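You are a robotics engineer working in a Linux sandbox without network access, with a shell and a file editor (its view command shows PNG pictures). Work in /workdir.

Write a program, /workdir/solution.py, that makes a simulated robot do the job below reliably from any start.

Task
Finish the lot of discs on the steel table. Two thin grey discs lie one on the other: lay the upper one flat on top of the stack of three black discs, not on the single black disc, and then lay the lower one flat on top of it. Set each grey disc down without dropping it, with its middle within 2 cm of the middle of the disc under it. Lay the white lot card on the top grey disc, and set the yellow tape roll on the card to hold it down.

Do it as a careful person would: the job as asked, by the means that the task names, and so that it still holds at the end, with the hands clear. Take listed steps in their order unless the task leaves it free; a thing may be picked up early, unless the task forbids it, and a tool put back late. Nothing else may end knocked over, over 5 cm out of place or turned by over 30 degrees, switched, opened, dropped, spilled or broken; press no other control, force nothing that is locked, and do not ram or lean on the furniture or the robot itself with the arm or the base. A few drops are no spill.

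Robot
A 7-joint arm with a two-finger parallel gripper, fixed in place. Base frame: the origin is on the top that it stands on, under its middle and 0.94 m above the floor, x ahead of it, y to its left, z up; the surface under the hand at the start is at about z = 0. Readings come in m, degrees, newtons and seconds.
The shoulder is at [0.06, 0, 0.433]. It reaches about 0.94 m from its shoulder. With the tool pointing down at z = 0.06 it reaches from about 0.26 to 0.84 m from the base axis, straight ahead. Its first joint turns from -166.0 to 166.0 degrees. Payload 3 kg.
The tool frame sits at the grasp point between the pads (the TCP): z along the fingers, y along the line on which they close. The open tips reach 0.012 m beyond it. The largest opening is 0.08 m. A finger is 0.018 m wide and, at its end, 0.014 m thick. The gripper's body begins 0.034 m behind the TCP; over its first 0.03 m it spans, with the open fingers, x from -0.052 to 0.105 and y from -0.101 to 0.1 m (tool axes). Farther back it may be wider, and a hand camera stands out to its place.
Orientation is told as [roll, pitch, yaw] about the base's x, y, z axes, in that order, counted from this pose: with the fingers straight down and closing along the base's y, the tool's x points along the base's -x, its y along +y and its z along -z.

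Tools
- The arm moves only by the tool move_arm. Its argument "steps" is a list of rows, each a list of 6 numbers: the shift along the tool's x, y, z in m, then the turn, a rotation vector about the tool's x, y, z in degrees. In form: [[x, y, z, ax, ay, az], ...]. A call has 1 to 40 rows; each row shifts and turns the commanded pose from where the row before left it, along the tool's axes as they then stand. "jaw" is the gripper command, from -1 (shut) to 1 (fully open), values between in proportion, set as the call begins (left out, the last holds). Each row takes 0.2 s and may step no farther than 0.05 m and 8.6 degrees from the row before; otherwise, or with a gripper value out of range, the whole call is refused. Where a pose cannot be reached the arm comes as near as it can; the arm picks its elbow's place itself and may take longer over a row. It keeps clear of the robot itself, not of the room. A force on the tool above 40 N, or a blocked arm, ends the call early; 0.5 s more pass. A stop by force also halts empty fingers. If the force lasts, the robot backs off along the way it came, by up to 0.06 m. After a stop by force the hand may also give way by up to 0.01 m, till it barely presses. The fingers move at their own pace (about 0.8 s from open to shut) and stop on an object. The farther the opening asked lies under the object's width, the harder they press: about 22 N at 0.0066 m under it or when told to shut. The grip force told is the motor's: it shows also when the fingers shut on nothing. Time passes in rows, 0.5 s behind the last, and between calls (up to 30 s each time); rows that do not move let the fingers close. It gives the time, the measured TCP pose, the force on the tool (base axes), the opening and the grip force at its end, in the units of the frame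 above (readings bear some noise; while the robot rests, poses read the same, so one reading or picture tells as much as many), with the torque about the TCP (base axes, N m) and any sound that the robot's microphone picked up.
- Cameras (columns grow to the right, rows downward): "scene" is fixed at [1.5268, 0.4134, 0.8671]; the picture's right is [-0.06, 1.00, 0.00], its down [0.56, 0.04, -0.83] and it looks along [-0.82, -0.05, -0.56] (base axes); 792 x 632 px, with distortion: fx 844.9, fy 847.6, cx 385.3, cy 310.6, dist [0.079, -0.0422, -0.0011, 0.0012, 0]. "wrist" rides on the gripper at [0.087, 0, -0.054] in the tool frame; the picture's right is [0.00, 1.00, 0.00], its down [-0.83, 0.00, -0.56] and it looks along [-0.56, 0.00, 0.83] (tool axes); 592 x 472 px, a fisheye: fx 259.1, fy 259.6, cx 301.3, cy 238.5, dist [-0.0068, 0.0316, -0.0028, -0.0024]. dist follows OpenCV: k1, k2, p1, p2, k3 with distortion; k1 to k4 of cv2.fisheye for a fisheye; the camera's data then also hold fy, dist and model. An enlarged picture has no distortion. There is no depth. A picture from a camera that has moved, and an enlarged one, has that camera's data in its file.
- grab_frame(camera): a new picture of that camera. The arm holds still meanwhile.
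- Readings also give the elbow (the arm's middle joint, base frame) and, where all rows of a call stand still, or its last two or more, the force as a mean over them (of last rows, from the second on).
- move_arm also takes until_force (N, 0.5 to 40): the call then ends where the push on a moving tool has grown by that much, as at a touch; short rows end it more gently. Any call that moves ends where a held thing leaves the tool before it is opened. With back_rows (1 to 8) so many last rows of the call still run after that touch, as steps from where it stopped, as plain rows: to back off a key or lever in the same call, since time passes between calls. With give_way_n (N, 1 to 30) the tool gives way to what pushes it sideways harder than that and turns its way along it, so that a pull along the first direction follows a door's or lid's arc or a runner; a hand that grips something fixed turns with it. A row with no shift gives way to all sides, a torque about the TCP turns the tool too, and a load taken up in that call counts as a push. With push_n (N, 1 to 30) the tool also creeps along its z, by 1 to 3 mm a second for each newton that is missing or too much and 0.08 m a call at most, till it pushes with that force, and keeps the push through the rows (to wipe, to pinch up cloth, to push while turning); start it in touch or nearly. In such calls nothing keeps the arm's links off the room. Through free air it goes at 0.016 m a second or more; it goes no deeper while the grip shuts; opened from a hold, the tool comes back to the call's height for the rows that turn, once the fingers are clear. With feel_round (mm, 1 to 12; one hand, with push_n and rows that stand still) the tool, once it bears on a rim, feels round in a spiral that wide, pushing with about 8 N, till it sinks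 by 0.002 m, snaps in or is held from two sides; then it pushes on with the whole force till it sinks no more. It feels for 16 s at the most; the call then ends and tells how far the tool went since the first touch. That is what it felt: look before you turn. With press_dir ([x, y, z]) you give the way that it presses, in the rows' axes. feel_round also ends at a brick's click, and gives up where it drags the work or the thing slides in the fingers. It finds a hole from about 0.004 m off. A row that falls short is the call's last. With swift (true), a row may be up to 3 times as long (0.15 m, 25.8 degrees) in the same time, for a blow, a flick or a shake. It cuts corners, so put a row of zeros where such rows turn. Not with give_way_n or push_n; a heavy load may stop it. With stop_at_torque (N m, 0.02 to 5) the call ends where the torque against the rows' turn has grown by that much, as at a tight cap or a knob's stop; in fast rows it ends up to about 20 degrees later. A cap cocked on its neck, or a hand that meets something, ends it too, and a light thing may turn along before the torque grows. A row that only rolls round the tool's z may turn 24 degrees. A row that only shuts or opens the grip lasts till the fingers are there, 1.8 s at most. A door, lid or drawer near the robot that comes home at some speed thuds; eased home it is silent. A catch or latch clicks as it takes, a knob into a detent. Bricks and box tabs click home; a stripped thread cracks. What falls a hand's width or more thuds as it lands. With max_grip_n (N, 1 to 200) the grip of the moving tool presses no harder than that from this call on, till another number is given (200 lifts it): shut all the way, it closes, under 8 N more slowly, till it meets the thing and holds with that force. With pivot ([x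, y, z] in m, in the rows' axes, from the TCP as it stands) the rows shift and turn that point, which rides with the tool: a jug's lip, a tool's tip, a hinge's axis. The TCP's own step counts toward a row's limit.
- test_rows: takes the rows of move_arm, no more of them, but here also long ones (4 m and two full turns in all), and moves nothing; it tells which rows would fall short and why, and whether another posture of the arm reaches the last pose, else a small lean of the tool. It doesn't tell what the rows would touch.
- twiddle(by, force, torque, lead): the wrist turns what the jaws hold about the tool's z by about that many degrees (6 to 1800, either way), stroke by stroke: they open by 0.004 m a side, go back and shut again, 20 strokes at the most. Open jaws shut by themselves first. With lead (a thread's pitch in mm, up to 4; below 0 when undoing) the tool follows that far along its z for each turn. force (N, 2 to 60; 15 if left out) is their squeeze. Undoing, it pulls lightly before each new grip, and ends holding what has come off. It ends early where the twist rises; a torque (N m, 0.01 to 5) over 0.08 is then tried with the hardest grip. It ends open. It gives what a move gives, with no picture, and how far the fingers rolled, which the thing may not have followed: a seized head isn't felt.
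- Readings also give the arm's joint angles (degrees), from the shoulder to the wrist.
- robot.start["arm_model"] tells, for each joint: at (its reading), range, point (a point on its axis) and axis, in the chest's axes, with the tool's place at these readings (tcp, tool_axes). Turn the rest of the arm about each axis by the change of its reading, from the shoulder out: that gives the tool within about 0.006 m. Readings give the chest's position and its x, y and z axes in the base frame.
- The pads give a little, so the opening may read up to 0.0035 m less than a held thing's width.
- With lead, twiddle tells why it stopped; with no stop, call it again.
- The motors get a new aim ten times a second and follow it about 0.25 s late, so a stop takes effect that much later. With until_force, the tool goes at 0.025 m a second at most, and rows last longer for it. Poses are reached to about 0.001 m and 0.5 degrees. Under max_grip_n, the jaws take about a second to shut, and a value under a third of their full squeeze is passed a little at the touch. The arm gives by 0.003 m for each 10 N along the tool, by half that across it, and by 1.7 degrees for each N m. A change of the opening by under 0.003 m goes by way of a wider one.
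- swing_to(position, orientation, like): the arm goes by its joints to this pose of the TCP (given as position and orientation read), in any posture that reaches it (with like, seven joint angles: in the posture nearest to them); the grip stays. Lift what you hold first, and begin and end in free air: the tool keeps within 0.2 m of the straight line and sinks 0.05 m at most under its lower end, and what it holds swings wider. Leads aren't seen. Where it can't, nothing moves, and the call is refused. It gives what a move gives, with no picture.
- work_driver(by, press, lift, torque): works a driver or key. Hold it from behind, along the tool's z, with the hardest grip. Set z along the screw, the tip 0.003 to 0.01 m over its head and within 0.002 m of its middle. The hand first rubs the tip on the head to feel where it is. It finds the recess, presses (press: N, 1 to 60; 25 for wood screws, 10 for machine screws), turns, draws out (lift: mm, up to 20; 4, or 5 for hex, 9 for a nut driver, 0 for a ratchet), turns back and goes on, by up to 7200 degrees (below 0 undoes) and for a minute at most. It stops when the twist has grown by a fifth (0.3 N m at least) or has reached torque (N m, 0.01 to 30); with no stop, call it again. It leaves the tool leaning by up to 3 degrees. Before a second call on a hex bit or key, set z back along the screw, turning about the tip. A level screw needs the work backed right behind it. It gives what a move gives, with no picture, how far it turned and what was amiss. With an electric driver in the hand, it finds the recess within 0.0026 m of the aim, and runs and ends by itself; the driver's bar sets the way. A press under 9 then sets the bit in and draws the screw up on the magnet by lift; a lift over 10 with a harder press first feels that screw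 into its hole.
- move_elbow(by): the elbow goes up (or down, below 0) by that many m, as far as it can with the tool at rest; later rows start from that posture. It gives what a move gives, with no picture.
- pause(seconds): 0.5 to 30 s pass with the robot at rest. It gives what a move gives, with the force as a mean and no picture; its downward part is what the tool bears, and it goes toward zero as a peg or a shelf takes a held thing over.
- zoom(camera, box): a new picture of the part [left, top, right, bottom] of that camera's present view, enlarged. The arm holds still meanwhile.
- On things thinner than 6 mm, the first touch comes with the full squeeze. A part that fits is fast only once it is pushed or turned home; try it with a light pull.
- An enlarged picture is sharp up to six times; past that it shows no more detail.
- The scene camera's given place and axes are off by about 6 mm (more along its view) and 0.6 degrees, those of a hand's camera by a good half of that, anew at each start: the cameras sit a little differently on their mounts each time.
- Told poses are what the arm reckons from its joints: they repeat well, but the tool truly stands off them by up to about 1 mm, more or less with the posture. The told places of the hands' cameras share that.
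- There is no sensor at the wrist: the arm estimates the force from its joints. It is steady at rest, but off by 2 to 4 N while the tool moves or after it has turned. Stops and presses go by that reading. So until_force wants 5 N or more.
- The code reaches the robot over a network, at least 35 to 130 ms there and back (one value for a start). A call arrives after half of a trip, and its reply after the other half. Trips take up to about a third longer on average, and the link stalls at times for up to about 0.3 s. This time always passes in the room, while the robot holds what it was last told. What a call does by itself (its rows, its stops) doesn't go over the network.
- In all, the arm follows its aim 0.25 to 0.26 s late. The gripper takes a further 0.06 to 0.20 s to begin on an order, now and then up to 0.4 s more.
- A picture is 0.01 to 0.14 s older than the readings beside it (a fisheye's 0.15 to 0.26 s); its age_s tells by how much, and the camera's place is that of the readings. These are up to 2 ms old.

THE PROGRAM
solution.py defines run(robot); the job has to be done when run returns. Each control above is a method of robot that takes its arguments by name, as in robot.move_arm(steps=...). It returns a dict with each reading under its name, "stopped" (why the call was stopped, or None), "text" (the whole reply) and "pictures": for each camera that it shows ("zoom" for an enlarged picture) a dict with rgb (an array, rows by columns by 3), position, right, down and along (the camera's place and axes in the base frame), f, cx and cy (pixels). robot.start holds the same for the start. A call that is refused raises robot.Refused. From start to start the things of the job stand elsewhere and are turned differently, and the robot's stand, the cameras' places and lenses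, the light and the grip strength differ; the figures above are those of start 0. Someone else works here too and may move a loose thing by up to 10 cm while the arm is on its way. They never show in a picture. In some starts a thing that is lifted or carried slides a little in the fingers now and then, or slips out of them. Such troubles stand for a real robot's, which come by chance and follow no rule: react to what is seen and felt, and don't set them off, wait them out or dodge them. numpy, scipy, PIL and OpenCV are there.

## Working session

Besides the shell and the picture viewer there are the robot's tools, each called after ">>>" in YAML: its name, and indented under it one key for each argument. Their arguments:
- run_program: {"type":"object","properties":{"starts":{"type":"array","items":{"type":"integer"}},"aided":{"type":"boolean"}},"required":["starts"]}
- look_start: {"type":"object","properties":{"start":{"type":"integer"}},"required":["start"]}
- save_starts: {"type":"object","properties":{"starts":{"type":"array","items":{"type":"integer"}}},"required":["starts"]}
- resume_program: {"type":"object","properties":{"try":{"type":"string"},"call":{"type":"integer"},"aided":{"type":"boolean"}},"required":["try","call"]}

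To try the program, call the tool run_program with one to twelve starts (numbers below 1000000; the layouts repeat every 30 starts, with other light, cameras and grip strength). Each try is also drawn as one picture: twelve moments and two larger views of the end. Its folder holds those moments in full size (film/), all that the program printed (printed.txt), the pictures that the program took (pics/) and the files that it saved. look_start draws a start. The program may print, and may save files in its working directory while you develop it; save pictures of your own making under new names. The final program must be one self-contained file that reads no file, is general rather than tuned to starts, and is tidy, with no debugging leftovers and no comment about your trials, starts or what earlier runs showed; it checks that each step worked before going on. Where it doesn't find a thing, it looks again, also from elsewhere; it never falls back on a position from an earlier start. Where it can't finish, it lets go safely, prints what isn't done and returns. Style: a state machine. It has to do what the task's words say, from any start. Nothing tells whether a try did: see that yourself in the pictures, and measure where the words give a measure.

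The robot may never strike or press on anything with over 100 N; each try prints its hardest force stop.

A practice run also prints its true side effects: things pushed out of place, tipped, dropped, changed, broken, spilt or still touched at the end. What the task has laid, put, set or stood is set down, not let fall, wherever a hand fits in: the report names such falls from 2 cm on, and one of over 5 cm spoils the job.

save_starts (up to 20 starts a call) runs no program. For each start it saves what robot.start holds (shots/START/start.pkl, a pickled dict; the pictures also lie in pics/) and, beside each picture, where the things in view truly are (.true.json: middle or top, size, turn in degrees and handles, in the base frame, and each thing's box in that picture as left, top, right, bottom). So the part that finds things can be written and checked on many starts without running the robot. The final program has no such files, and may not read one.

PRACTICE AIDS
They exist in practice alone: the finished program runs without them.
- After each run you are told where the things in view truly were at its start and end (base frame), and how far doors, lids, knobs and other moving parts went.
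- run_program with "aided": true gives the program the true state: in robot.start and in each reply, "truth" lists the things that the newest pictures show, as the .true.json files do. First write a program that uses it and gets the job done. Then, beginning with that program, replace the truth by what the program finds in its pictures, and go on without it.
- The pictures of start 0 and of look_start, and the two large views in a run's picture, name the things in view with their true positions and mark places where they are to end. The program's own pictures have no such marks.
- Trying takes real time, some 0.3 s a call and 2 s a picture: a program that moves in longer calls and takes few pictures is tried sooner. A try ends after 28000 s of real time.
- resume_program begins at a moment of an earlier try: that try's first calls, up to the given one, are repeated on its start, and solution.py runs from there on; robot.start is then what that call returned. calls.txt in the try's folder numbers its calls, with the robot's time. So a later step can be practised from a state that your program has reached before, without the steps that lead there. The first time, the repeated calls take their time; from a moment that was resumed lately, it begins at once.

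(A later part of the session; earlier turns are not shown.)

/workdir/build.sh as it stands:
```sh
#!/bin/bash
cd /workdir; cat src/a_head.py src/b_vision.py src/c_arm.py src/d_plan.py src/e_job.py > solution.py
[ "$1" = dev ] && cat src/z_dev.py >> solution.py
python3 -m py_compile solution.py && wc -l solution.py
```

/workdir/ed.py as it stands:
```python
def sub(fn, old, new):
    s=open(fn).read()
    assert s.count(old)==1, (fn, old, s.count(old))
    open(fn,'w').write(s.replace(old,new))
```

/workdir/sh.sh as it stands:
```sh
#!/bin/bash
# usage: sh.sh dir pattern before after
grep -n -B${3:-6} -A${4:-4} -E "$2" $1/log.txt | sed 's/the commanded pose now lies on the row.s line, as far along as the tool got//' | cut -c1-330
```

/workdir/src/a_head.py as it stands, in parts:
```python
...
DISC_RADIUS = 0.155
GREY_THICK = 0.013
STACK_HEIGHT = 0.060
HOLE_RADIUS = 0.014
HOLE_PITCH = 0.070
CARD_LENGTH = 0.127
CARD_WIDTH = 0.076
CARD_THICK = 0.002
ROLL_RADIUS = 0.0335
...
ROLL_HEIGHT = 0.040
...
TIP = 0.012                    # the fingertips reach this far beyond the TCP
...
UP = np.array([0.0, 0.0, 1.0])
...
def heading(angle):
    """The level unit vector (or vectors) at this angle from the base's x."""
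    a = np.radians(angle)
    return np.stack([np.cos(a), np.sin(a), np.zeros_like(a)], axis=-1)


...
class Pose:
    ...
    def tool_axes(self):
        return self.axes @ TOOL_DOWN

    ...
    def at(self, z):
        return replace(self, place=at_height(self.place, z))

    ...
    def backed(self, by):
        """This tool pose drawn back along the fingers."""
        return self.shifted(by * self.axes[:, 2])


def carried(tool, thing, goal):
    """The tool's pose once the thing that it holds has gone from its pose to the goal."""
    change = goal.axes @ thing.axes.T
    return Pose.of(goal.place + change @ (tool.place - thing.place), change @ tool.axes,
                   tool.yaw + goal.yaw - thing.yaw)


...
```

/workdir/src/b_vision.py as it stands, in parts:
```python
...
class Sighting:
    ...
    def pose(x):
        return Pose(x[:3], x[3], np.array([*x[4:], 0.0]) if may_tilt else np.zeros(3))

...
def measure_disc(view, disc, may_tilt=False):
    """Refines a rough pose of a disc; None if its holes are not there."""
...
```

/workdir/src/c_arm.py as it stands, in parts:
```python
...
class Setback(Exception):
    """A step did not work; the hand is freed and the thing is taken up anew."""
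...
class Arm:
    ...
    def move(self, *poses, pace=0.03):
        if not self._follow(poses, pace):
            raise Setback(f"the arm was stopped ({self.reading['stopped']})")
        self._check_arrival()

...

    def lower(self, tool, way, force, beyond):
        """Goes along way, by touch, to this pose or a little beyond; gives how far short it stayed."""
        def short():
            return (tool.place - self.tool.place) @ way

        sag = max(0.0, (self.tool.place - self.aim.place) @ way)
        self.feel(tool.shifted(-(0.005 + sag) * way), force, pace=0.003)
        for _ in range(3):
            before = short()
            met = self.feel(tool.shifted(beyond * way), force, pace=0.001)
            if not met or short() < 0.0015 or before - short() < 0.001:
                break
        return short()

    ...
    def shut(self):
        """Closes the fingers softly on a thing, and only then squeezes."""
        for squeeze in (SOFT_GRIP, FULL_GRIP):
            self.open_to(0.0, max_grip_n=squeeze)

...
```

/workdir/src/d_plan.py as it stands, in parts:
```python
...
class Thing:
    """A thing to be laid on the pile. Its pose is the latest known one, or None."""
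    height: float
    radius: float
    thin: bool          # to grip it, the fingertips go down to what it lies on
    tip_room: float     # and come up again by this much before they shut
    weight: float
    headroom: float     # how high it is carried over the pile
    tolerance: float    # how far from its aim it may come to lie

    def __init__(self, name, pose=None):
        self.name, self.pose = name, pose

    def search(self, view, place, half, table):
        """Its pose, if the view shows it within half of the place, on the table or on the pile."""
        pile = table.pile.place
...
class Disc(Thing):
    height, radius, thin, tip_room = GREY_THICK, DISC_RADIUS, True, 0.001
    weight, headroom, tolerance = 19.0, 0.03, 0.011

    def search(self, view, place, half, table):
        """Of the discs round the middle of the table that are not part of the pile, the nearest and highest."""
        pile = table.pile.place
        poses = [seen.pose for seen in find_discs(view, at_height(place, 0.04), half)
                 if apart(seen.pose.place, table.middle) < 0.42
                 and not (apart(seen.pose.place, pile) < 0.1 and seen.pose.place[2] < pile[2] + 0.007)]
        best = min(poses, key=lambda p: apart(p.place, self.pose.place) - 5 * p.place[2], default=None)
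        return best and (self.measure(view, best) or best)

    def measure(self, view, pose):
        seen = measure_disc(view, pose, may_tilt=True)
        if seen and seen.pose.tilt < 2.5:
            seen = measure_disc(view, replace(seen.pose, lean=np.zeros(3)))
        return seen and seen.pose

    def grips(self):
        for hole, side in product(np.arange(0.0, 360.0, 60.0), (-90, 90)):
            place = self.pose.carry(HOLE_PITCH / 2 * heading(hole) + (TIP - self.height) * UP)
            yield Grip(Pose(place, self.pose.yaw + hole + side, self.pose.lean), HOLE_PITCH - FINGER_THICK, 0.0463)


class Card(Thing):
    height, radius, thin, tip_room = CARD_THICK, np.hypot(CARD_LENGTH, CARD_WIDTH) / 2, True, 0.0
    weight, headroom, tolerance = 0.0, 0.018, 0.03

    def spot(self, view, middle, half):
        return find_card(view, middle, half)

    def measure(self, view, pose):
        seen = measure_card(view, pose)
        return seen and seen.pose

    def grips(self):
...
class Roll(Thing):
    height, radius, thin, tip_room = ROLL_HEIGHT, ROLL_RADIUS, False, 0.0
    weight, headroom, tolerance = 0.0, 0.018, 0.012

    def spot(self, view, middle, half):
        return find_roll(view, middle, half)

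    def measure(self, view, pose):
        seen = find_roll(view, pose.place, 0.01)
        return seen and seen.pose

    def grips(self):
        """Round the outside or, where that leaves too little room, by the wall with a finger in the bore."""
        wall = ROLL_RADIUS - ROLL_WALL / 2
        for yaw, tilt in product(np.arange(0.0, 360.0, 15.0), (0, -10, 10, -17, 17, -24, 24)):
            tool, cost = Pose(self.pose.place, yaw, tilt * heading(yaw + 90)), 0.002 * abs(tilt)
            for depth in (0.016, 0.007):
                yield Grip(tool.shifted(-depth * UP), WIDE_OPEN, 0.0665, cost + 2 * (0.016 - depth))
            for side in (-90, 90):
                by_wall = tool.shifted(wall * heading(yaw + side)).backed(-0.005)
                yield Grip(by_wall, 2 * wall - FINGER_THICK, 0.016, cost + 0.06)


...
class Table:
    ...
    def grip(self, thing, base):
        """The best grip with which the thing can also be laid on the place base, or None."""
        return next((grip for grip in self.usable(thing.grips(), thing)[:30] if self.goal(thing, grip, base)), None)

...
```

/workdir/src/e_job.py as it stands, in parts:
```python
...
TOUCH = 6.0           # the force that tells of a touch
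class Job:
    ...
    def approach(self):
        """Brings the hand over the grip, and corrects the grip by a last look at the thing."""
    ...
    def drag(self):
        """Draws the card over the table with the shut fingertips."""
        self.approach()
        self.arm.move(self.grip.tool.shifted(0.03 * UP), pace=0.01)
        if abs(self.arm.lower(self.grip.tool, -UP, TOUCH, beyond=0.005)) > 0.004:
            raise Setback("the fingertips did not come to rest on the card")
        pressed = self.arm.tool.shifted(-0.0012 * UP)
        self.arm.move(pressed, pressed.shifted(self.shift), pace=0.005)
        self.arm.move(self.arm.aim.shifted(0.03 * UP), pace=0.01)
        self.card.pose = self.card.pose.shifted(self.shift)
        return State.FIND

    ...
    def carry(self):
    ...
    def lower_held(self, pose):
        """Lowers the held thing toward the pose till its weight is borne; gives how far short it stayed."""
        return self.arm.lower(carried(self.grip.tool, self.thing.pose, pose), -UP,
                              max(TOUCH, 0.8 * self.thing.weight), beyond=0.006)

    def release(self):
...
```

View /workdir/v/m.png

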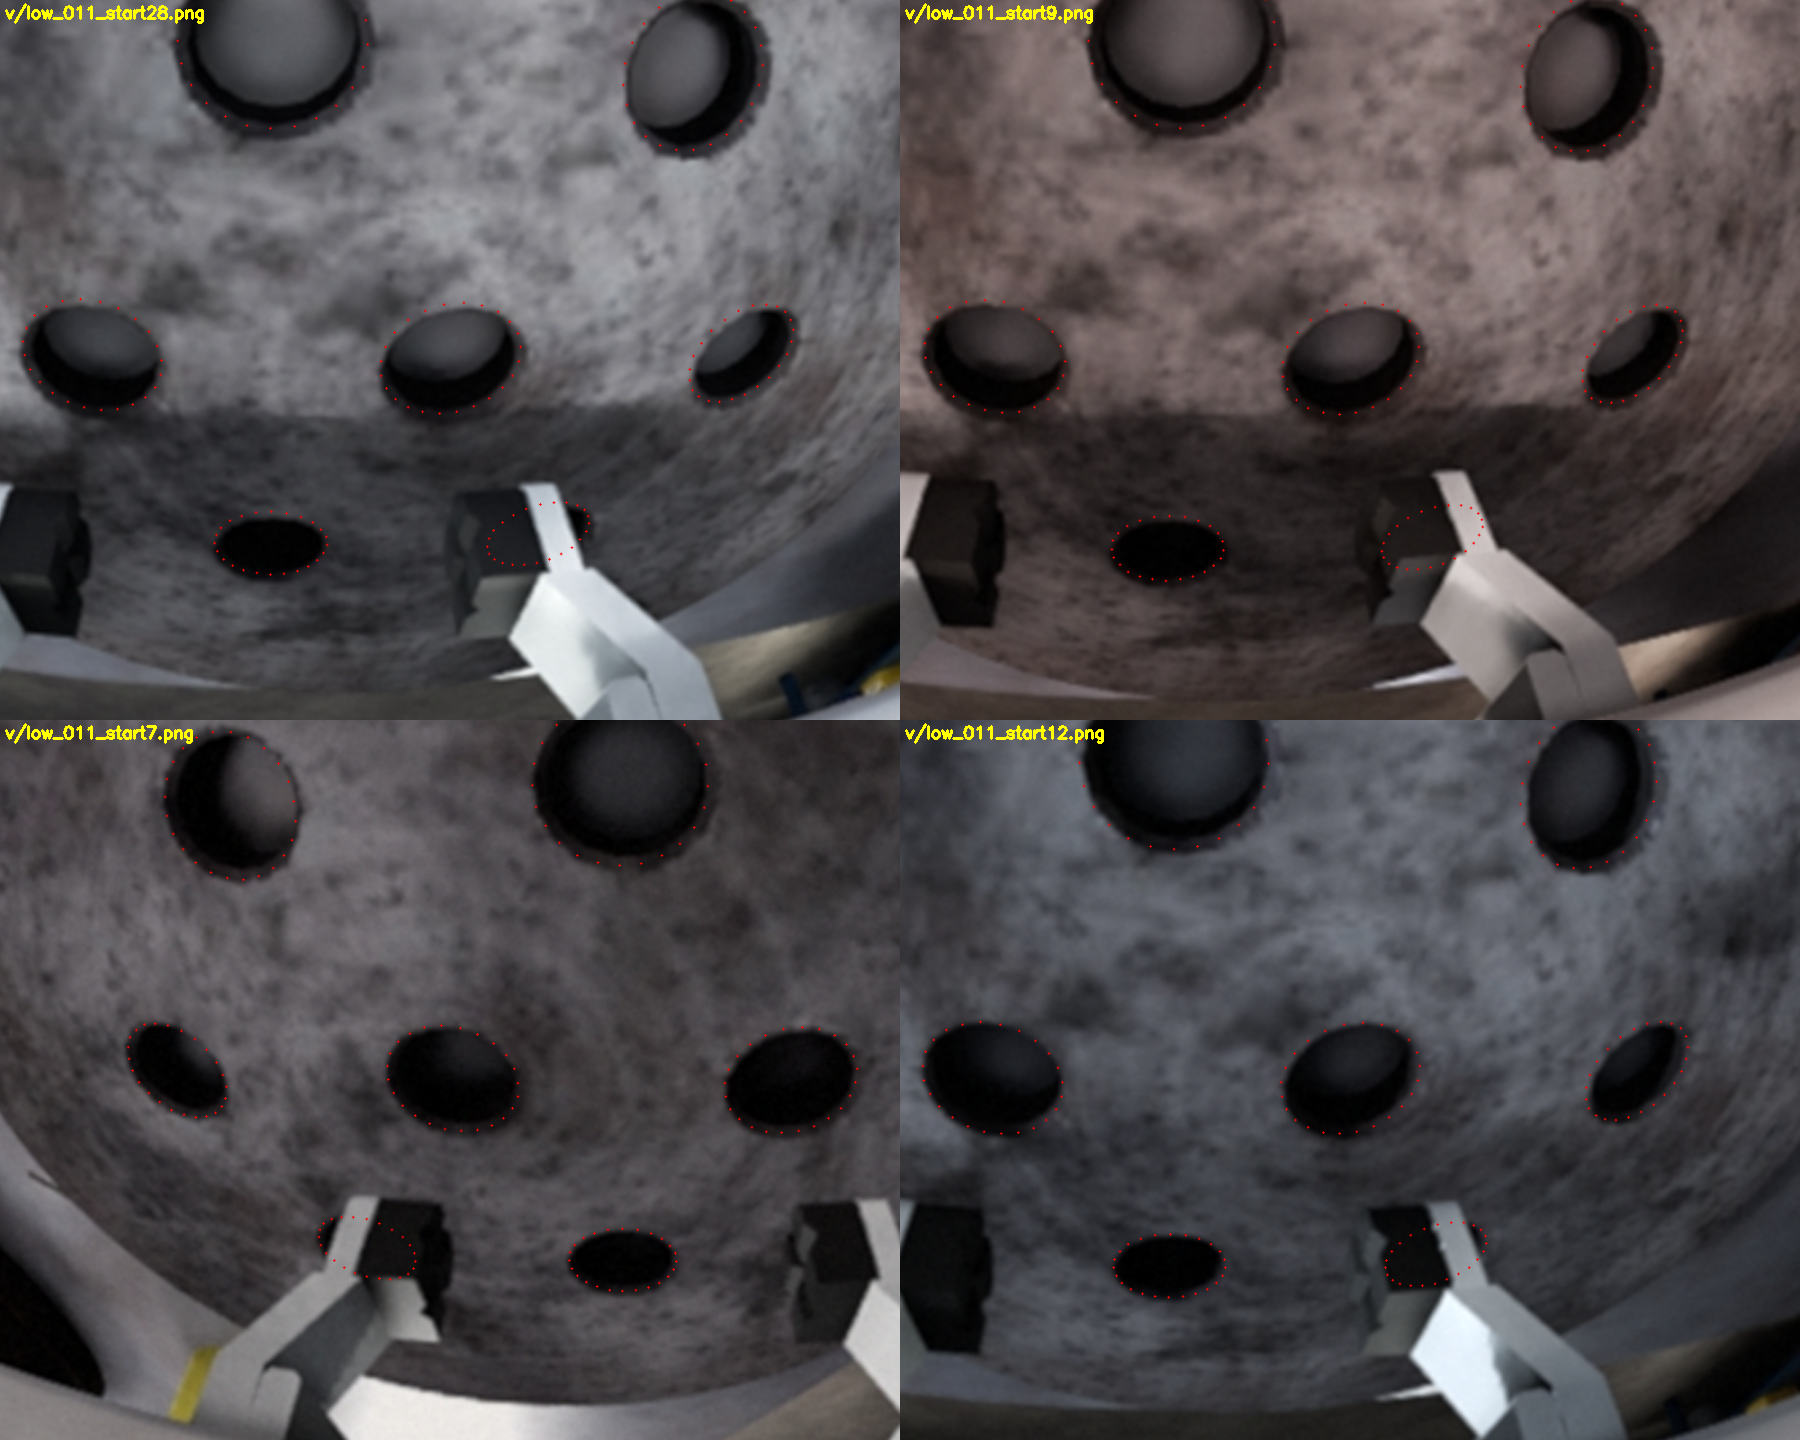

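```bash
cd /workdir && python3 - <<'EOF'
from ed import sub
A='src/a_head.py'; C='src/c_arm.py'; D='src/d_plan.py'; E='src/e_job.py'
sub(C,'''    def lower(self, tool, way, force, beyond):
        """Goes along way, by touch, to this pose or a little beyond; gives how far short it stayed."""
''','''    def lower(self, tool, way, force, creep=0.005, beyond=0.006):
        """Goes along way by touch, the last part slowly, to this pose and beyond; gives how far short it stayed."""
''')
sub(C,'''-(0.005 + sag) * way)''','''-(creep + sag) * way)''')
sub(C,'''force, pace=0.001)''','''force, pace=0.0007)''')
sub(D,'''    thin: bool          # to grip it, the fingertips go down to what it lies on
    tip_room: float     # and come up again by this much before they shut
    weight: float
''','''    weight: float
''')
sub(D,'''    height, radius, thin, tip_room = GREY_THICK, DISC_RADIUS, True, 0.001
    weight, headroom, tolerance = 19.0, 0.03, 0.011
''','''    height, radius, weight, headroom, tolerance = GREY_THICK, DISC_RADIUS, 19.0, 0.03, 0.011
''')
sub(D,'''    height, radius, thin, tip_room = CARD_THICK, np.hypot(CARD_LENGTH, CARD_WIDTH) / 2, True, 0.0
    weight, headroom, tolerance = 0.0, 0.018, 0.03
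''','''    height, radius, weight, headroom, tolerance = CARD_THICK, np.hypot(CARD_LENGTH, CARD_WIDTH) / 2, 0.0, 0.018, 0.03
''')
sub(D,'''    height, radius, thin, tip_room = ROLL_HEIGHT, ROLL_RADIUS, False, 0.0
    weight, headroom, tolerance = 0.0, 0.018, 0.012
''','''    height, radius, weight, headroom, tolerance = ROLL_HEIGHT, ROLL_RADIUS, 0.0, 0.018, 0.012
''')
sub(D,'''        seen = measure_disc(view, pose, may_tilt=True)
        if seen and seen.pose.tilt < 2.5:
            seen = measure_disc(view, replace(seen.pose, lean=np.zeros(3)))
        return seen and seen.pose

    def grips(self):
        for hole, side in product(np.arange(0.0, 360.0, 60.0), (-90, 90)):
            place = self.pose.carry(HOLE_PITCH / 2 * heading(hole) + (TIP - self.height) * UP)
''','''        """The holes are chamfered and may seem a little low, so a flat disc is given its resting height."""
        seen = measure_disc(view, pose, may_tilt=True)
        if seen is None or seen.pose.tilt > 2.5:
            return seen and seen.pose
        seen = measure_disc(view, replace(seen.pose, lean=np.zeros(3)))
        for top in (base + count * GREY_THICK for base in (0.0, STACK_HEIGHT) for count in (1, 2)):
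            if seen and abs(seen.pose.place[2] - top) < 0.0035:
                return seen.pose.at(top)
        return seen and seen.pose

    def grips(self):
        """One finger in the middle hole and one in an outer hole, the tips just short of the underside."""
        for hole, side in product(np.arange(0.0, 360.0, 60.0), (-90, 90)):
            place = self.pose.carry(WEB_MIDDLE * heading(hole) + (TIP + 0.002 - self.height) * UP)
''')
sub(A,'''HOLE_PITCH = 0.070
''','''HOLE_PITCH = 0.070
WEB_MIDDLE = 0.0344            # from a disc's middle to where the TCP goes, between two holes
''')
sub(E,'''        if abs(self.arm.lower(self.grip.tool, -UP, TOUCH, beyond=0.005)) > 0.004:''','''        if abs(self.arm.lower(self.grip.tool, -UP, TOUCH)) > 0.004:''')
sub(E,'''        self.approach()
        thing, tool = self.thing, self.grip.tool
        short = self.arm.lower(tool, tool.tool_axes[:, 2], TOUCH, beyond=0.005 if thing.thin else 0.0)
        if short > 0.004:
            raise Setback(f"the fingers met something above {thing.name}")
        touched = self.arm.tool if short > -0.0025 else tool
        self.arm.move(touched.backed(thing.tip_room), pace=0.002)
        self.arm.shut()
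''','''        """The card is so thin that the fingertips feel for what it lies on; elsewhere they touch nothing."""
        self.approach()
        thing, tool = self.thing, self.grip.tool
        depth = thing.pose.place[2] + TIP - tool.place[2]
        short = self.arm.lower(tool, tool.tool_axes[:, 2], TOUCH, creep=max(depth, 0.0) + 0.004,
                               beyond=0.005 if thing is self.card else 0.0)
        if short > 0.004:
            raise Setback(f"the fingers met something above {thing.name}")
        if short < -0.0025:
            self.arm.move(tool, pace=0.002)
        self.arm.shut()
''')
sub(E,'''        return self.arm.lower(carried(self.grip.tool, self.thing.pose, pose), -UP,
                              max(TOUCH, 0.8 * self.thing.weight), beyond=0.006)
''','''        return self.arm.lower(carried(self.grip.tool, self.thing.pose, pose), -UP, max(TOUCH, 0.8 * self.thing.weight))
''')
EOF
sed -n '/def _follow/,/def _check/p' src/c_arm.py; ./build.sh dev
```

```text
    def _follow(self, poses, pace, **options):
        """Goes straight from pose to pose; tells whether it did so without being stopped."""
        steps = [self.aim]
        for pose in poses:
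            steps += path(steps[-1], pose, pace)
        for first in range(0, len(steps) - 1, 40):
            part = steps[first:first + 41]
            rows = [[*map(float, a.tool_axes.T @ (b.place - a.place)),
                     *map(float, turn_vector(a.tool_axes.T @ b.tool_axes))] for a, b in zip(part, part[1:])]
            self.reading = self.robot.move_arm(steps=rows, **options)
            self.aim = part[-1]
            if self.reading["stopped"]:
                self.aim = self.tool
                return False
        return True

    def _check_arrival(self):
1350 solution.py
```

>>> run_program:
  starts: [3,4,5,6,8,10,13,14,15,16,17,18]
  aided: true

```text
start 3: the program ran to its end; ended at 254 s after 133 calls; force stops 1, the hardest at 40 N; side effects: none; picture: runs/013_start3/film.png
truly, at the start (base frame, m): thin grey disc middle [0.29, 0.318, 0.02], turned -135.0 degrees; black disc middle [0.746, 0.322, 0.05], turned -125.0 degrees; thin grey disc middle [0.325, 0.269, 0.007], turned -135.0 degrees; index card middle [0.447, 0.525, 0.001], turned -160.0 degrees; tape roll middle [0.516, 0.375, 0.02], turned -135.0 degrees
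truly, at the end (base frame, m): thin grey disc middle [0.748, 0.323, 0.067], turned 175.0 degrees; black disc middle [0.746, 0.322, 0.05], turned -125.0 degrees; thin grey disc middle [0.749, 0.324, 0.08], turned -155.0 degrees; index card middle [0.748, 0.325, 0.087], turned 175.0 degrees; tape roll middle [0.748, 0.326, 0.108], turned -155.0 degrees; marker quill middle [0.527, -0.039, 0.223], slid to -0.0 (shut 0.0, open 0.055); black disc middle [0.746, 0.319, 0.03], turned -125.0 degrees; black disc middle [0.744, 0.324, 0.01], turned -127.0 degrees
truly, parts that move: marker quill slides from 0 (shut) to 55 (open) mm: -0 at the start, -0 to -0 on the way, -0 at the end; marker head turns from -100 (shut) to 100 (open) degrees: 0 at the start, 0 to 0 on the way, 0 at the end
TAKE: the fingers were stopped (stopped in row 1: the force on the tool passed its limit at 40 N (the readings are from after the stop); the commanded pose is now the measured one)
The lot is finished.

start 4: the program ran to its end; ended at 222 s after 117 calls; force stops 0; side effects: none; picture: runs/013_start4/film.png
truly, at the start (base frame, m): thin grey disc middle [0.29, 0.318, 0.02], turned -135.0 degrees; black disc middle [0.746, 0.322, 0.05], turned -125.0 degrees; thin grey disc middle [0.325, 0.269, 0.007], turned -135.0 degrees; index card middle [0.527, 0.558, 0.001], turned 40.0 degrees; tape roll middle [0.491, 0.426, 0.02], turned -84.0 degrees
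truly, at the end (base frame, m): thin grey disc middle [0.747, 0.322, 0.067], turned 175.0 degrees; black disc middle [0.746, 0.322, 0.05], turned -125.0 degrees; thin grey disc middle [0.748, 0.321, 0.08], turned 175.0 degrees; index card middle [0.75, 0.32, 0.087], turned 9.0 degrees; tape roll middle [0.749, 0.319, 0.108], turned -104.0 degrees; marker quill middle [0.527, -0.039, 0.223], slid to -0.0 (shut 0.0, open 0.055); black disc middle [0.746, 0.319, 0.03], turned -125.0 degrees; black disc middle [0.744, 0.324, 0.01], turned -127.0 degrees; marker head middle [0.437, -0.129, 0.304], turned to 0.0 degrees (shut -100.0, open 100.0)
truly, parts that move: marker quill slides from 0 (shut) to 55 (open) mm: -0 at the start, -0 to -0 on the way, -0 at the end; marker head turns from -100 (shut) to 100 (open) degrees: 0 at the start, 0 to 0 on the way, 0 at the end
The lot is finished.

start 5: the program ran to its end; ended at 215 s after 117 calls; force stops 0; side effects: none; picture: runs/013_start5/film.png
truly, at the start (base frame, m): thin grey disc middle [0.29, 0.318, 0.02], turned -135.0 degrees; black disc middle [0.746, 0.322, 0.05], turned -125.0 degrees; thin grey disc middle [0.325, 0.269, 0.007], turned -135.0 degrees; index card middle [0.467, 0.611, 0.001], turned 32.0 degrees; tape roll middle [0.554, 0.456, 0.02], turned 137.0 degrees; marker quill middle [0.527, -0.039, 0.223], slid to -0.0 (shut 0.0, open 0.055)
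truly, at the end (base frame, m): thin grey disc middle [0.747, 0.323, 0.067], turned 175.0 degrees; black disc middle [0.746, 0.322, 0.05], turned -125.0 degrees; thin grey disc middle [0.749, 0.322, 0.08], turned 175.0 degrees; index card middle [0.747, 0.323, 0.087], turned -5.0 degrees; tape roll middle [0.748, 0.324, 0.108], turned 118.0 degrees; marker quill middle [0.527, -0.039, 0.223], slid to -0.0 (shut 0.0, open 0.055); black disc middle [0.746, 0.319, 0.03], turned -125.0 degrees; black disc middle [0.744, 0.324, 0.01], turned -127.0 degrees; marker head middle [0.437, -0.129, 0.304], turned to 0.0 degrees (shut -100.0, open 100.0)
truly, parts that move: marker quill slides from 0 (shut) to 55 (open) mm: -0 at the start, -0 to -0 on the way, -0 at the end; marker head turns from -100 (shut) to 100 (open) degrees: 0 at the start, 0 to 0 on the way, 0 at the end
The lot is finished.

start 6: the program ran to its end; ended at 222 s after 128 calls; force stops 0; side effects: none; picture: runs/013_start6/film.png
truly, at the start (base frame, m): thin grey disc middle [0.254, 0.283, 0.02], turned -135.0 degrees; black disc middle [0.711, 0.287, 0.05], turned -125.0 degrees; thin grey disc middle [0.29, 0.233, 0.007], turned -135.0 degrees; index card middle [0.465, 0.567, 0.001], turned -109.0 degrees; tape roll middle [0.487, 0.408, 0.02], turned -40.0 degrees; black disc middle [0.711, 0.284, 0.03], turned -125.0 degrees; black disc middle [0.708, 0.288, 0.01], turned -127.0 degrees; marker quill middle [0.491, -0.074, 0.223], slid to -0.0 (shut 0.0, open 0.055); air valve middle [0.714, 0.007, 0.023], turned -115.0 degrees
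truly, at the end (base frame, m): thin grey disc middle [0.712, 0.285, 0.067], turned -156.0 degrees; black disc middle [0.711, 0.287, 0.05], turned -125.0 degrees; thin grey disc middle [0.715, 0.286, 0.08], turned -156.0 degrees; index card middle [0.714, 0.285, 0.087], turned -141.0 degrees; tape roll middle [0.714, 0.286, 0.108], turned -62.0 degrees; marker quill middle [0.491, -0.074, 0.223], slid to -0.0 (shut 0.0, open 0.055); black disc middle [0.711, 0.284, 0.03], turned -125.0 degrees; black disc middle [0.708, 0.288, 0.01], turned -127.0 degrees; marker head middle [0.402, -0.164, 0.304], turned to 0.0 degrees (shut -100.0, open 100.0); marker pilot tube middle [0.426, -0.14, 0.45]
truly, parts that move: marker quill slides from 0 (shut) to 55 (open) mm: -0 at the start, -0 to -0 on the way, -0 at the end; marker head turns from -100 (shut) to 100 (open) degrees: 0 at the start, 0 to 0 on the way, 0 at the end
TAKE: the lot card is no longer where it was seen
The lot is finished.

start 8: the program ran to its end; ended at 214 s after 117 calls; force stops 0; side effects: none; picture: runs/013_start8/film.png
truly, at the start (base frame, m): thin grey disc middle [0.254, 0.283, 0.02], turned -135.0 degrees; black disc middle [0.711, 0.287, 0.05], turned -125.0 degrees; thin grey disc middle [0.29, 0.233, 0.007], turned -135.0 degrees; index card middle [0.528, 0.507, 0.001], turned -47.0 degrees; tape roll middle [0.475, 0.376, 0.02], turned -133.0 degrees; marker quill middle [0.491, -0.074, 0.223], slid to -0.0 (shut 0.0, open 0.055); marker head middle [0.402, -0.164, 0.304], turned to 0.0 degrees (shut -100.0, open 100.0); air valve middle [0.714, 0.007, 0.023], turned -115.0 degrees; black disc middle [0.711, 0.284, 0.03], turned -125.0 degrees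; black disc middle [0.708, 0.288, 0.01], turned -127.0 degrees
truly, at the end (base frame, m): thin grey disc middle [0.713, 0.287, 0.067], turned -156.0 degrees; black disc middle [0.711, 0.287, 0.05], turned -125.0 degrees; thin grey disc middle [0.715, 0.288, 0.08], turned -156.0 degrees; index card middle [0.716, 0.287, 0.087], turned -67.0 degrees; tape roll middle [0.716, 0.288, 0.108], turned -154.0 degrees; marker quill middle [0.491, -0.074, 0.223], slid to -0.0 (shut 0.0, open 0.055); black disc middle [0.711, 0.284, 0.03], turned -125.0 degrees; black disc middle [0.708, 0.288, 0.01], turned -127.0 degrees; marker head middle [0.402, -0.164, 0.304], turned to 0.0 degrees (shut -100.0, open 100.0)
truly, parts that move: marker quill slides from 0 (shut) to 55 (open) mm: -0 at the start, -0 to -0 on the way, -0 at the end; marker head turns from -100 (shut) to 100 (open) degrees: 0 at the start, 0 to 0 on the way, 0 at the end
The lot is finished.

start 10: the program ran to its end; ended at 251 s after 132 calls; force stops 0; side effects: none; picture: runs/013_start10/film.png
truly, at the start (base frame, m): thin grey disc middle [0.325, 0.354, 0.02], turned -135.0 degrees; black disc middle [0.781, 0.357, 0.05], turned -125.0 degrees; thin grey disc middle [0.361, 0.304, 0.007], turned -135.0 degrees; index card middle [0.515, 0.61, 0.001], turned 82.0 degrees; tape roll middle [0.566, 0.497, 0.02], turned -136.0 degrees; marker quill middle [0.562, -0.003, 0.223], slid to -0.0 (shut 0.0, open 0.055); marker head middle [0.472, -0.093, 0.304], turned to 0.0 degrees (shut -100.0, open 100.0); black disc middle [0.782, 0.355, 0.03], turned -125.0 degrees; black disc middle [0.779, 0.359, 0.01], turned -127.0 degrees
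truly, at the end (base frame, m): thin grey disc middle [0.781, 0.358, 0.067], turned 86.0 degrees; black disc middle [0.781, 0.357, 0.05], turned -125.0 degrees; thin grey disc middle [0.782, 0.359, 0.08], turned -93.0 degrees; index card middle [0.753, 0.345, 0.087], turned 57.0 degrees; tape roll middle [0.754, 0.347, 0.108], turned -155.0 degrees; marker quill middle [0.562, -0.003, 0.223], slid to -0.0 (shut 0.0, open 0.055); black disc middle [0.782, 0.355, 0.03], turned -125.0 degrees; black disc middle [0.779, 0.359, 0.01], turned -127.0 degrees
truly, parts that move: marker quill slides from 0 (shut) to 55 (open) mm: -0 at the start, -0 to -0 on the way, -0 at the end; marker head turns from -100 (shut) to 100 (open) degrees: 0 at the start, 0 to 0 on the way, 0 at the end
TAKE: the fingers met something above the lower grey disc
The lot is finished.

start 13: the program ran to its end; ended at 240 s after 128 calls; force stops 0; side effects: none; picture: runs/013_start13/film.png
truly, at the start (base frame, m): thin grey disc middle [0.29, 0.318, 0.02], turned -135.0 degrees; black disc middle [0.746, 0.322, 0.05], turned -125.0 degrees; thin grey disc middle [0.325, 0.269, 0.007], turned -135.0 degrees; index card middle [0.575, 0.648, 0.001], turned 148.0 degrees; tape roll middle [0.54, 0.163, 0.02], turned -60.0 degrees; marker quill middle [0.527, -0.039, 0.223], slid to -0.0 (shut 0.0, open 0.055); marker head middle [0.437, -0.129, 0.304], turned to 0.0 degrees (shut -100.0, open 100.0); marker pilot tube middle [0.461, -0.104, 0.45]; air valve middle [0.75, 0.043, 0.023], turned -115.0 degrees; black disc middle [0.746, 0.319, 0.03], turned -125.0 degrees
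truly, at the end (base frame, m): thin grey disc middle [0.748, 0.322, 0.067], turned 175.0 degrees; black disc middle [0.746, 0.322, 0.05], turned -125.0 degrees; thin grey disc middle [0.748, 0.321, 0.08], turned 115.0 degrees; index card middle [0.75, 0.32, 0.087], turned 115.0 degrees; tape roll middle [0.748, 0.321, 0.108], turned -51.0 degrees; marker quill middle [0.527, -0.039, 0.223], slid to -0.0 (shut 0.0, open 0.055); black disc middle [0.746, 0.319, 0.03], turned -125.0 degrees; black disc middle [0.744, 0.324, 0.01], turned -127.0 degrees
truly, parts that move: marker quill slides from 0 (shut) to 55 (open) mm: -0 at the start, -0 to -0 on the way, -0 at the end; marker head turns from -100 (shut) to 100 (open) degrees: 0 at the start, 0 to 0 on the way, 0 at the end
DRAG: the lot card is no longer where it was seen
The lot is finished.

start 14: the program ran to its end; ended at 225 s after 128 calls; force stops 0; side effects: none; picture: runs/013_start14/film.png
truly, at the start (base frame, m): thin grey disc middle [0.255, 0.283, 0.02], turned -135.0 degrees; black disc middle [0.711, 0.286, 0.05], turned -125.0 degrees; thin grey disc middle [0.29, 0.233, 0.007], turned -135.0 degrees; index card middle [0.484, 0.398, 0.001], turned -135.0 degrees; tape roll middle [0.564, 0.572, 0.02], turned 110.0 degrees
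truly, at the end (base frame, m): thin grey disc middle [0.713, 0.285, 0.067], turned -156.0 degrees; black disc middle [0.711, 0.286, 0.05], turned -125.0 degrees; thin grey disc middle [0.715, 0.286, 0.08], turned -156.0 degrees; index card middle [0.714, 0.286, 0.087], turned -156.0 degrees; tape roll middle [0.715, 0.288, 0.108], turned 84.0 degrees; marker quill middle [0.491, -0.074, 0.223], slid to -0.0 (shut 0.0, open 0.055); black disc middle [0.711, 0.284, 0.03], turned -125.0 degrees; black disc middle [0.708, 0.288, 0.01], turned -127.0 degrees
truly, parts that move: marker quill slides from 0 (shut) to 55 (open) mm: -0 at the start, -0 to -0 on the way, -0 at the end; marker head turns from -100 (shut) to 100 (open) degrees: 0 at the start, 0 to 0 on the way, 0 at the end
TAKE: the tape roll is no longer where it was seen
The lot is finished.

start 15: the program ran to its end; ended at 214 s after 117 calls; force stops 0; side effects: none; picture: runs/013_start15/film.png
truly, at the start (base frame, m): thin grey disc middle [0.254, 0.283, 0.02], turned -135.0 degrees; black disc middle [0.711, 0.287, 0.05], turned -125.0 degrees; thin grey disc middle [0.29, 0.233, 0.007], turned -135.0 degrees; index card middle [0.49, 0.61, 0.001], turned 112.0 degrees; tape roll middle [0.476, 0.38, 0.02], turned -37.0 degrees; marker quill middle [0.491, -0.074, 0.223], slid to -0.0 (shut 0.0, open 0.055); marker head middle [0.402, -0.164, 0.304], turned to 0.0 degrees (shut -100.0, open 100.0); air valve middle [0.714, 0.007, 0.023], turned -115.0 degrees; black disc middle [0.711, 0.284, 0.03], turned -125.0 degrees; black disc middle [0.708, 0.288, 0.01], turned -127.0 degrees
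truly, at the end (base frame, m): thin grey disc middle [0.712, 0.287, 0.067], turned -156.0 degrees; black disc middle [0.711, 0.287, 0.05], turned -125.0 degrees; thin grey disc middle [0.714, 0.288, 0.08], turned -156.0 degrees; index card middle [0.714, 0.287, 0.087], turned 84.0 degrees; tape roll middle [0.714, 0.288, 0.108], turned -58.0 degrees; marker quill middle [0.491, -0.074, 0.223], slid to -0.0 (shut 0.0, open 0.055); black disc middle [0.711, 0.284, 0.03], turned -125.0 degrees; black disc middle [0.708, 0.288, 0.01], turned -127.0 degrees; marker head middle [0.402, -0.164, 0.304], turned to 0.0 degrees (shut -100.0, open 100.0)
truly, parts that move: marker quill slides from 0 (shut) to 55 (open) mm: -0 at the start, -0 to -0 on the way, -0 at the end; marker head turns from -100 (shut) to 100 (open) degrees: 0 at the start, 0 to 0 on the way, 0 at the end
The lot is finished.

start 16: the program ran to its end; ended at 283 s after 150 calls; force stops 1, the hardest at 40 N; side effects: none; picture: runs/013_start16/film.png
truly, at the start (base frame, m): thin grey disc middle [0.29, 0.318, 0.02], turned -135.0 degrees; black disc middle [0.746, 0.322, 0.05], turned -125.0 degrees; thin grey disc middle [0.325, 0.269, 0.007], turned -135.0 degrees; index card middle [0.575, 0.64, 0.001], turned -158.0 degrees; tape roll middle [0.558, 0.472, 0.02], turned 14.0 degrees; marker quill middle [0.527, -0.039, 0.223], slid to -0.0 (shut 0.0, open 0.055); air valve middle [0.75, 0.042, 0.023], turned -115.0 degrees; black disc middle [0.746, 0.319, 0.03], turned -125.0 degrees; marker head middle [0.437, -0.129, 0.304], turned to 0.0 degrees (shut -100.0, open 100.0); black disc middle [0.744, 0.324, 0.01], turned -127.0 degrees; black disc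 middle [1.004, 0.071, 0.01], turned -105.0 degrees
truly, at the end (base frame, m): thin grey disc middle [0.748, 0.321, 0.067], turned 175.0 degrees; black disc middle [0.746, 0.322, 0.05], turned -125.0 degrees; thin grey disc middle [0.749, 0.323, 0.08], turned -155.0 degrees; index card middle [0.748, 0.323, 0.087], turned 175.0 degrees; tape roll middle [0.747, 0.325, 0.108], turned -6.0 degrees; marker quill middle [0.527, -0.039, 0.223], slid to -0.0 (shut 0.0, open 0.055); black disc middle [0.746, 0.319, 0.03], turned -125.0 degrees; black disc middle [0.744, 0.324, 0.01], turned -127.0 degrees; marker head middle [0.437, -0.129, 0.304], turned to 0.0 degrees (shut -100.0, open 100.0)
truly, parts that move: marker quill slides from 0 (shut) to 55 (open) mm: -0 at the start, -0 to -0 on the way, -0 at the end; marker head turns from -100 (shut) to 100 (open) degrees: 0 at the start, 0 to 0 on the way, 0 at the end
TAKE: the fingers were stopped (stopped in row 1: the force on the tool passed its limit at 40 N (the readings are from after the stop); the commanded pose is now the measured one)
The lot is finished.

start 17: the program ran to its end; ended at 224 s after 128 calls; force stops 0; side effects: none; picture: runs/013_start17/film.png
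truly, at the start (base frame, m): thin grey disc middle [0.255, 0.283, 0.02], turned -135.0 degrees; black disc middle [0.711, 0.286, 0.05], turned -125.0 degrees; thin grey disc middle [0.29, 0.233, 0.007], turned -135.0 degrees; index card middle [0.479, 0.438, 0.001], turned -162.0 degrees; tape roll middle [0.402, 0.56, 0.02], turned 130.0 degrees; marker quill middle [0.491, -0.074, 0.223], slid to -0.0 (shut 0.0, open 0.055); black disc middle [0.711, 0.284, 0.03], turned -125.0 degrees; black disc middle [0.708, 0.288, 0.01], turned -127.0 degrees; marker head middle [0.402, -0.164, 0.304], turned to 0.0 degrees (shut -100.0, open 100.0)
truly, at the end (base frame, m): thin grey disc middle [0.713, 0.287, 0.067], turned -156.0 degrees; black disc middle [0.711, 0.286, 0.05], turned -125.0 degrees; thin grey disc middle [0.715, 0.288, 0.08], turned -156.0 degrees; index card middle [0.714, 0.288, 0.087], turned 174.0 degrees; tape roll middle [0.715, 0.287, 0.108], turned 100.0 degrees; marker quill middle [0.491, -0.074, 0.223], slid to -0.0 (shut 0.0, open 0.055); black disc middle [0.711, 0.284, 0.03], turned -125.0 degrees; black disc middle [0.708, 0.288, 0.01], turned -127.0 degrees
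truly, parts that move: marker quill slides from 0 (shut) to 55 (open) mm: -0 at the start, -0 to -0 on the way, -0 at the end; marker head turns from -100 (shut) to 100 (open) degrees: 0 at the start, 0 to 0 on the way, 0 at the end
TAKE: the tape roll is no longer where it was seen
The lot is finished.

start 18: the program ran to its end; ended at 261 s after 133 calls; force stops 0; side effects: none; picture: runs/013_start18/film.png
truly, at the start (base frame, m): thin grey disc middle [0.325, 0.354, 0.02], turned -135.0 degrees; black disc middle [0.781, 0.357, 0.05], turned -125.0 degrees; thin grey disc middle [0.361, 0.304, 0.007], turned -135.0 degrees; index card middle [0.6, 0.588, 0.001], turned 133.0 degrees; tape roll middle [0.56, 0.2, 0.02], turned -154.0 degrees
truly, at the end (base frame, m): thin grey disc middle [0.782, 0.359, 0.067], turned 86.0 degrees; black disc middle [0.781, 0.357, 0.05], turned -125.0 degrees; thin grey disc middle [0.782, 0.358, 0.08], turned 26.0 degrees; index card middle [0.755, 0.344, 0.087], turned 116.0 degrees; tape roll middle [0.755, 0.344, 0.108], turned -143.0 degrees; marker quill middle [0.562, -0.003, 0.223], slid to -0.0 (shut 0.0, open 0.055); black disc middle [0.782, 0.355, 0.03], turned -125.0 degrees; black disc middle [0.779, 0.359, 0.01], turned -127.0 degrees
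truly, parts that move: marker quill slides from 0 (shut) to 55 (open) mm: -0 at the start, -0 to -0 on the way, -0 at the end; marker head turns from -100 (shut) to 100 (open) degrees: 0 at the start, 0 to 0 on the way, 0 at the end
The lot is finished.
```

```bash
cd /workdir && for s in 3 16; do echo == $s; ./sh.sh runs/013_start$s '!!' 7 3 | grep -v ' pic '; done; echo == 10;  ./sh.sh runs/013_start10 '!!' 8 22 | grep -E 'pic|until|!!|jaw|->' | cut -c1-200
cat > dist.py <<'EOF'
# jumps of things between pictures while not held
import sys,re,numpy as np
for d in sys.argv[1:]:
    prev=None; state=''; pn=0
    for l in open(d+'/log.txt'):
        if l[0]!=' ': state=l.strip()[:30]
        if l.startswith('  !!'): print(d,'    ',state,l.strip()[:90])
        if ' pic ' in l and '[(' in l:
            T=eval(l[l.index('['):]); n=int(l.split()[0]); cur={}
            for t in T: cur.setdefault(t[0],[]).append(t)
            if prev and not state.startswith('CHECK'):
                for k in cur:
                    if k in prev and len(cur[k])==len(prev[k]):
                        for a,b in zip(prev[k],cur[k]):
                            e=np.linalg.norm(np.subtract(a[1],b[1]))
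                            if e>0.004: print(d,f'calls {pn}-{n}',state,k,a[1:],'->',b[1:],f'{e*1000:.0f} mm')
            prev={**(prev or {}),**cur}; pn=n
EOF
python3 dist.py runs/011_* runs/013_*
```

```text
== 3
32-   28 move_arm n9 {} t 40.5 [0.3231, 0.3093, 0.0768] [-0.2, 0.1, 75.0] F [1.4, -0.3, 0.9] op 0.056 g 0.1 q3 -0.4 q4 149.1  
34-   31 move_arm n1 {} t 42.5 [0.3234, 0.3112, 0.069] [-0.3, 0.0, 75.0] F [2.1, -0.5, 1.1] op 0.056 g 0.1 q3 -0.4 q4 148.3  
35-   32 move_arm n9 {'until_force': 6.0} t 45.0 [0.3234, 0.3111, 0.0421] [-0.2, 0.1, 75.0] F [-0.3, -0.4, 0.0] op 0.056 g 0.0 q3 -0.6 q4 145.9  
36-   33 move_arm n22 {'until_force': 6.0} t 50.0 [0.3234, 0.3111, 0.0261] [-0.2, 0.1, 75.0] F [1.1, 0.5, -0.5] op 0.056 g 0.0 q3 -0.6 q4 144.3  
37-   34 move_arm n1 {'jaw': -1.0} t 55.5 [0.322, 0.3099, 0.026] [0.0, 0.3, 75.3] F [-3.5, -2.6, 1.0] op 0.0463 g 3.8 q3 -0.5 q4 144.5  
38-   35 move_arm n1 {'jaw': -1.0} t 57.4 [0.3231, 0.3092, 0.0264] [0.1, -0.1, 75.3] F [-0.3, 0.0, -0.6] op 0.0584 g 0.0 q3 -0.2 q4 144.6 stopped in row 1: the force on the tool passed its limit at 40 N (the readings are from after the stop); the commanded pose is now the measured one 
39:  !! Setback the fingers were stopped (stopped in row 1: the force on the tool passed its limit at 40 N (the readings are from after the stop); the commanded pose is now the measured one)
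40-RECOVER the upper grey disc [290.0, 319.4, 26.0] y105.2 t0.0
41-   36 move_arm n1 {'jaw': 0.4} t 58.4 [0.3229, 0.3091, 0.0263] [0.1, 0.0, 75.4] F [0.8, 0.2, -0.5] op 0.0566 g 0.1 q3 -0.2 q4 144.6  
42-   37 move_arm n5 {} t 60.0 [0.3227, 0.3092, 0.0512] [0.1, -0.1, 75.4] F [-0.5, -0.4, -0.6] op 0.0566 g 0.0 q3 0.0 q4 147.0  
== 16
32-   28 move_arm n9 {} t 39.6 [0.3239, 0.3096, 0.077] [-0.1, 0.1, 75.1] F [-1.3, -1.7, 1.1] op 0.056 g 0.1 q3 -0.2 q4 149.0  
34-   31 move_arm n1 {} t 41.6 [0.3231, 0.3104, 0.0689] [-0.2, 0.1, 75.1] F [-1.1, -2.8, 1.4] op 0.056 g 0.0 q3 -0.3 q4 148.4  
35-   32 move_arm n9 {'until_force': 6.0} t 44.0 [0.3236, 0.31, 0.0418] [-0.2, 0.1, 75.1] F [-0.4, 0.0, 0.9] op 0.056 g 0.0 q3 -0.5 q4 146.0  
36-   33 move_arm n22 {'until_force': 6.0} t 48.9 [0.3235, 0.3101, 0.0263] [-0.2, 0.1, 75.1] F [0.8, 1.6, -1.0] op 0.056 g 0.1 q3 -0.6 q4 144.5  
37-   34 move_arm n1 {'jaw': -1.0} t 54.5 [0.3225, 0.3096, 0.0261] [0.0, 0.1, 75.4] F [-2.7, 1.4, -0.5] op 0.0464 g 7.0 q3 -0.5 q4 144.6  
38-   35 move_arm n1 {'jaw': -1.0} t 55.5 [0.3233, 0.3089, 0.0263] [-0.2, 0.1, 75.1] F [-1.5, 4.6, -1.3] op 0.0468 g 3.1 q3 -0.6 q4 144.7 stopped in row 1: the force on the tool passed its limit at 40 N (the readings are from after the stop); the commanded pose is now the measured one 
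39:  !! Setback the fingers were stopped (stopped in row 1: the force on the tool passed its limit at 40 N (the readings are from after the stop); the commanded pose is now the measured one)
40-RECOVER the upper grey disc [290.0, 318.7, 26.0] y105.3 t0.0
41-   36 move_arm n3 {'until_force': 15.2} t 56.8 [0.3234, 0.309, 0.0253] [0.0, 0.1, 75.2] F [0.9, -0.1, -0.1] op 0.0466 g 1.9 q3 -0.4 q4 144.5 stopped in row 3: touch;  
42-   37 move_arm n25 {'until_force': 15.2} t 59.0 [0.3234, 0.309, 0.0253] [0.0, 0.1, 75.2] F [0.2, -0.4, 0.9] op 0.0464 g 2.2 q3 -0.5 q4 144.5 stopped in row 8: touch;  
== 10
63-   50 move_arm n1 {'jaw': 0.4} t 91.7 [0.3675, 0.3213, 0.2002] [0.1, -0.1, 75.4] F [1.3, 0.1, -2.8] op 0.0564 g 0.0 q3 -1.5 q4 148.0  
65-   53 pic wrist [('thin g', [0.781, 0.358, 0.067], 86.0, 0), ('black ', [0.781, 0.357, 0.05], -125.0, 0), ('thin g', [0.361, 0.304, 0.007], -135.0, 0), ('index ', [0.515, 0.61, 0.001], 82.0, 0), ('
67-   55 move_arm n9 {'until_force': 6.0} t 98.8 [0.3277, 0.3139, 0.0291] [0.1, -0.1, 75.4] F [1.0, -0.7, -0.7] op 0.0564 g 0.1 q3 -0.1 q4 143.8  
68-   56 move_arm n22 {'until_force': 6.0} t 101.3 [0.3281, 0.3142, 0.0254] [0.0, -0.2, 75.4] F [0.1, 0.0, 0.8] op 0.0564 g 0.1 q3 -0.2 q4 143.4 stopped in row 10: touch;  
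69-   57 move_arm n17 {'until_force': 6.0} t 102.8 [0.3279, 0.3141, 0.0254] [0.0, -0.2, 75.4] F [0.7, 0.1, 0.4] op 0.0564 g 0.2 q3 -0.2 q4 143.4 stopped in row 4: touch;  
70:  !! Setback the fingers met something above the lower grey disc
72-   58 move_arm n1 {'jaw': 0.4} t 103.6 [0.3279, 0.3141, 0.0254] [0.1, -0.2, 75.4] F [0.3, -0.1, 0.3] op 0.0564 g 0.0 q3 -0.1 q4 143.4  
75-  -> FIND thing [361.0, 305.2, 13.0] y-14.9 t0.0 grip None cpu 0.0
78-   63 pic wrist [('thin g', [0.781, 0.358, 0.067], 86.0, 0), ('black ', [0.781, 0.357, 0.05], -125.0, 0), ('thin g', [0.361, 0.304, 0.007], -135.0, 0), ('index ', [0.515, 0.61, 0.001], 82.0, 0), ('
79-  -> PLAN thing [361.4, 304.8, 13.0] y-75.0 t0.0 grip None cpu 0.1
81-  -> TAKE thing [361.4, 304.8, 13.0] y-75.0 t0.0 grip [328.2, 313.7, 14.0] y75.0 t0.0 cpu 0.0
84-   65 move_arm n1 {'jaw': 0.4} t 117.0 [0.3676, 0.321, 0.2] [-0.1, 0.1, 75.0] F [0.6, 0.9, -0.4] op 0.0564 g 0.1 q3 -0.3 q4 148.0  
86-   68 pic wrist [('thin g', [0.781, 0.358, 0.067], 86.0, 0), ('black ', [0.781, 0.357, 0.05], -125.0, 0), ('thin g', [0.361, 0.304, 0.007], -135.0, 0), ('index ', [0.515, 0.61, 0.001], 82.0, 0), ('
88-   70 move_arm n9 {'until_force': 6.0} t 124.1 [0.3277, 0.3138, 0.0291] [-0.1, 0.1, 75.0] F [-1.5, 0.1, 0.1] op 0.0564 g 0.0 q3 -0.5 q4 143.8  
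89-   71 move_arm n22 {'until_force': 6.0} t 129.2 [0.3278, 0.3139, 0.0137] [-0.1, 0.1, 75.0] F [-0.1, -2.2, 0.1] op 0.0564 g 0.0 q3 -0.6 q4 142.2  
90-   72 move_arm n1 {'jaw': -1.0} t 134.8 [0.3277, 0.3133, 0.0139] [-0.1, 0.1, 75.0] F [1.7, -4.5, 0.2] op 0.0465 g 7.4 q3 -0.6 q4 142.4  
91-   73 move_arm n1 {'jaw': -1.0} t 136.2 [0.3276, 0.3133, 0.0139] [-0.1, 0.1, 75.0] F [2.2, -7.0, 2.0] op 0.0462 g 25.0 q3 -0.5 q4 142.3  
92-  -> CARRY thing [360.8, 304.8, 13.0] y-74.9 t0.0 grip [327.6, 313.7, 14.0] y75.1 t0.0 cpu 0.1
runs/011_start1 calls 106-116 FIND the lot card [788.7, 61.4 index  ([0.919, 0.061, 0.001], -72.0, 0) -> ([0.834, 0.062, 0.001], -71.0, 0) 85 mm
runs/011_start1 calls 121-131 FIND the lot card [805.1, 63.0 index  ([0.834, 0.062, 0.001], -71.0, 0) -> ([0.807, 0.061, 0.001], -72.0, 0) 27 mm
runs/011_start11 calls 80-90 FIND the lot card [551.9, 546. index  ([0.597, 0.623, 0.001], 9.0, 0) -> ([0.552, 0.546, 0.001], 8.0, 0) 89 mm
runs/011_start12      TAKE the upper grey disc [326. !! Setback the fingers met something above the upper grey disc
runs/011_start12 calls 122-132 FIND the lot card [545.3, 564. index  ([0.6, 0.66, 0.001], 117.0, 0) -> ([0.545, 0.566, 0.001], 118.0, 0) 109 mm
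runs/013_start10      TAKE the lower grey disc [361. !! Setback the fingers met something above the lower grey disc
runs/013_start13 calls 71-76 DRAG the lot card [574.4, 649. index  ([0.575, 0.648, 0.001], 148.0, 0) -> ([0.503, 0.589, 0.001], 149.0, 0) 93 mm
runs/013_start13      DRAG the lot card [574.4, 649. !! Setback the lot card is no longer where it was seen
runs/013_start14 calls 94-99 TAKE the tape roll [564.0, 572 tape r ([0.564, 0.572, 0.02], 110.0, 0) -> ([0.55, 0.478, 0.02], 105.0, 0) 95 mm
runs/013_start14      TAKE the tape roll [564.0, 572 !! Setback the tape roll is no longer where it was seen
runs/013_start16      TAKE the upper grey disc [290. !! Setback the fingers were stopped (stopped in row 1: the force on the tool passed its li
runs/013_start16 calls 94-104 FIND the lot card [439.4, 506. index  ([0.575, 0.64, 0.001], -158.0, 0) -> ([0.439, 0.505, 0.001], -159.0, 0) 192 mm
runs/013_start17 calls 94-99 TAKE the tape roll [401.4, 561 tape r ([0.402, 0.56, 0.02], 130.0, 0) -> ([0.486, 0.61, 0.02], 136.0, 0) 98 mm
runs/013_start17      TAKE the tape roll [401.4, 561 !! Setback the tape roll is no longer where it was seen
runs/013_start18 calls 77-87 FIND the lot card [505.0, 424. index  ([0.6, 0.588, 0.001], 133.0, 0) -> ([0.506, 0.427, 0.001], 133.0, 0) 186 mm
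runs/013_start3      TAKE the upper grey disc [290. !! Setback the fingers were stopped (stopped in row 1: the force on the tool passed its li
runs/013_start6 calls 71-76 TAKE the lot card [466.4, 567. index  ([0.465, 0.567, 0.001], -109.0, 0) -> ([0.533, 0.534, 0.001], -109.0, 0) 76 mm
runs/013_start6      TAKE the lot card [466.4, 567. !! Setback the lot card is no longer where it was seen
```

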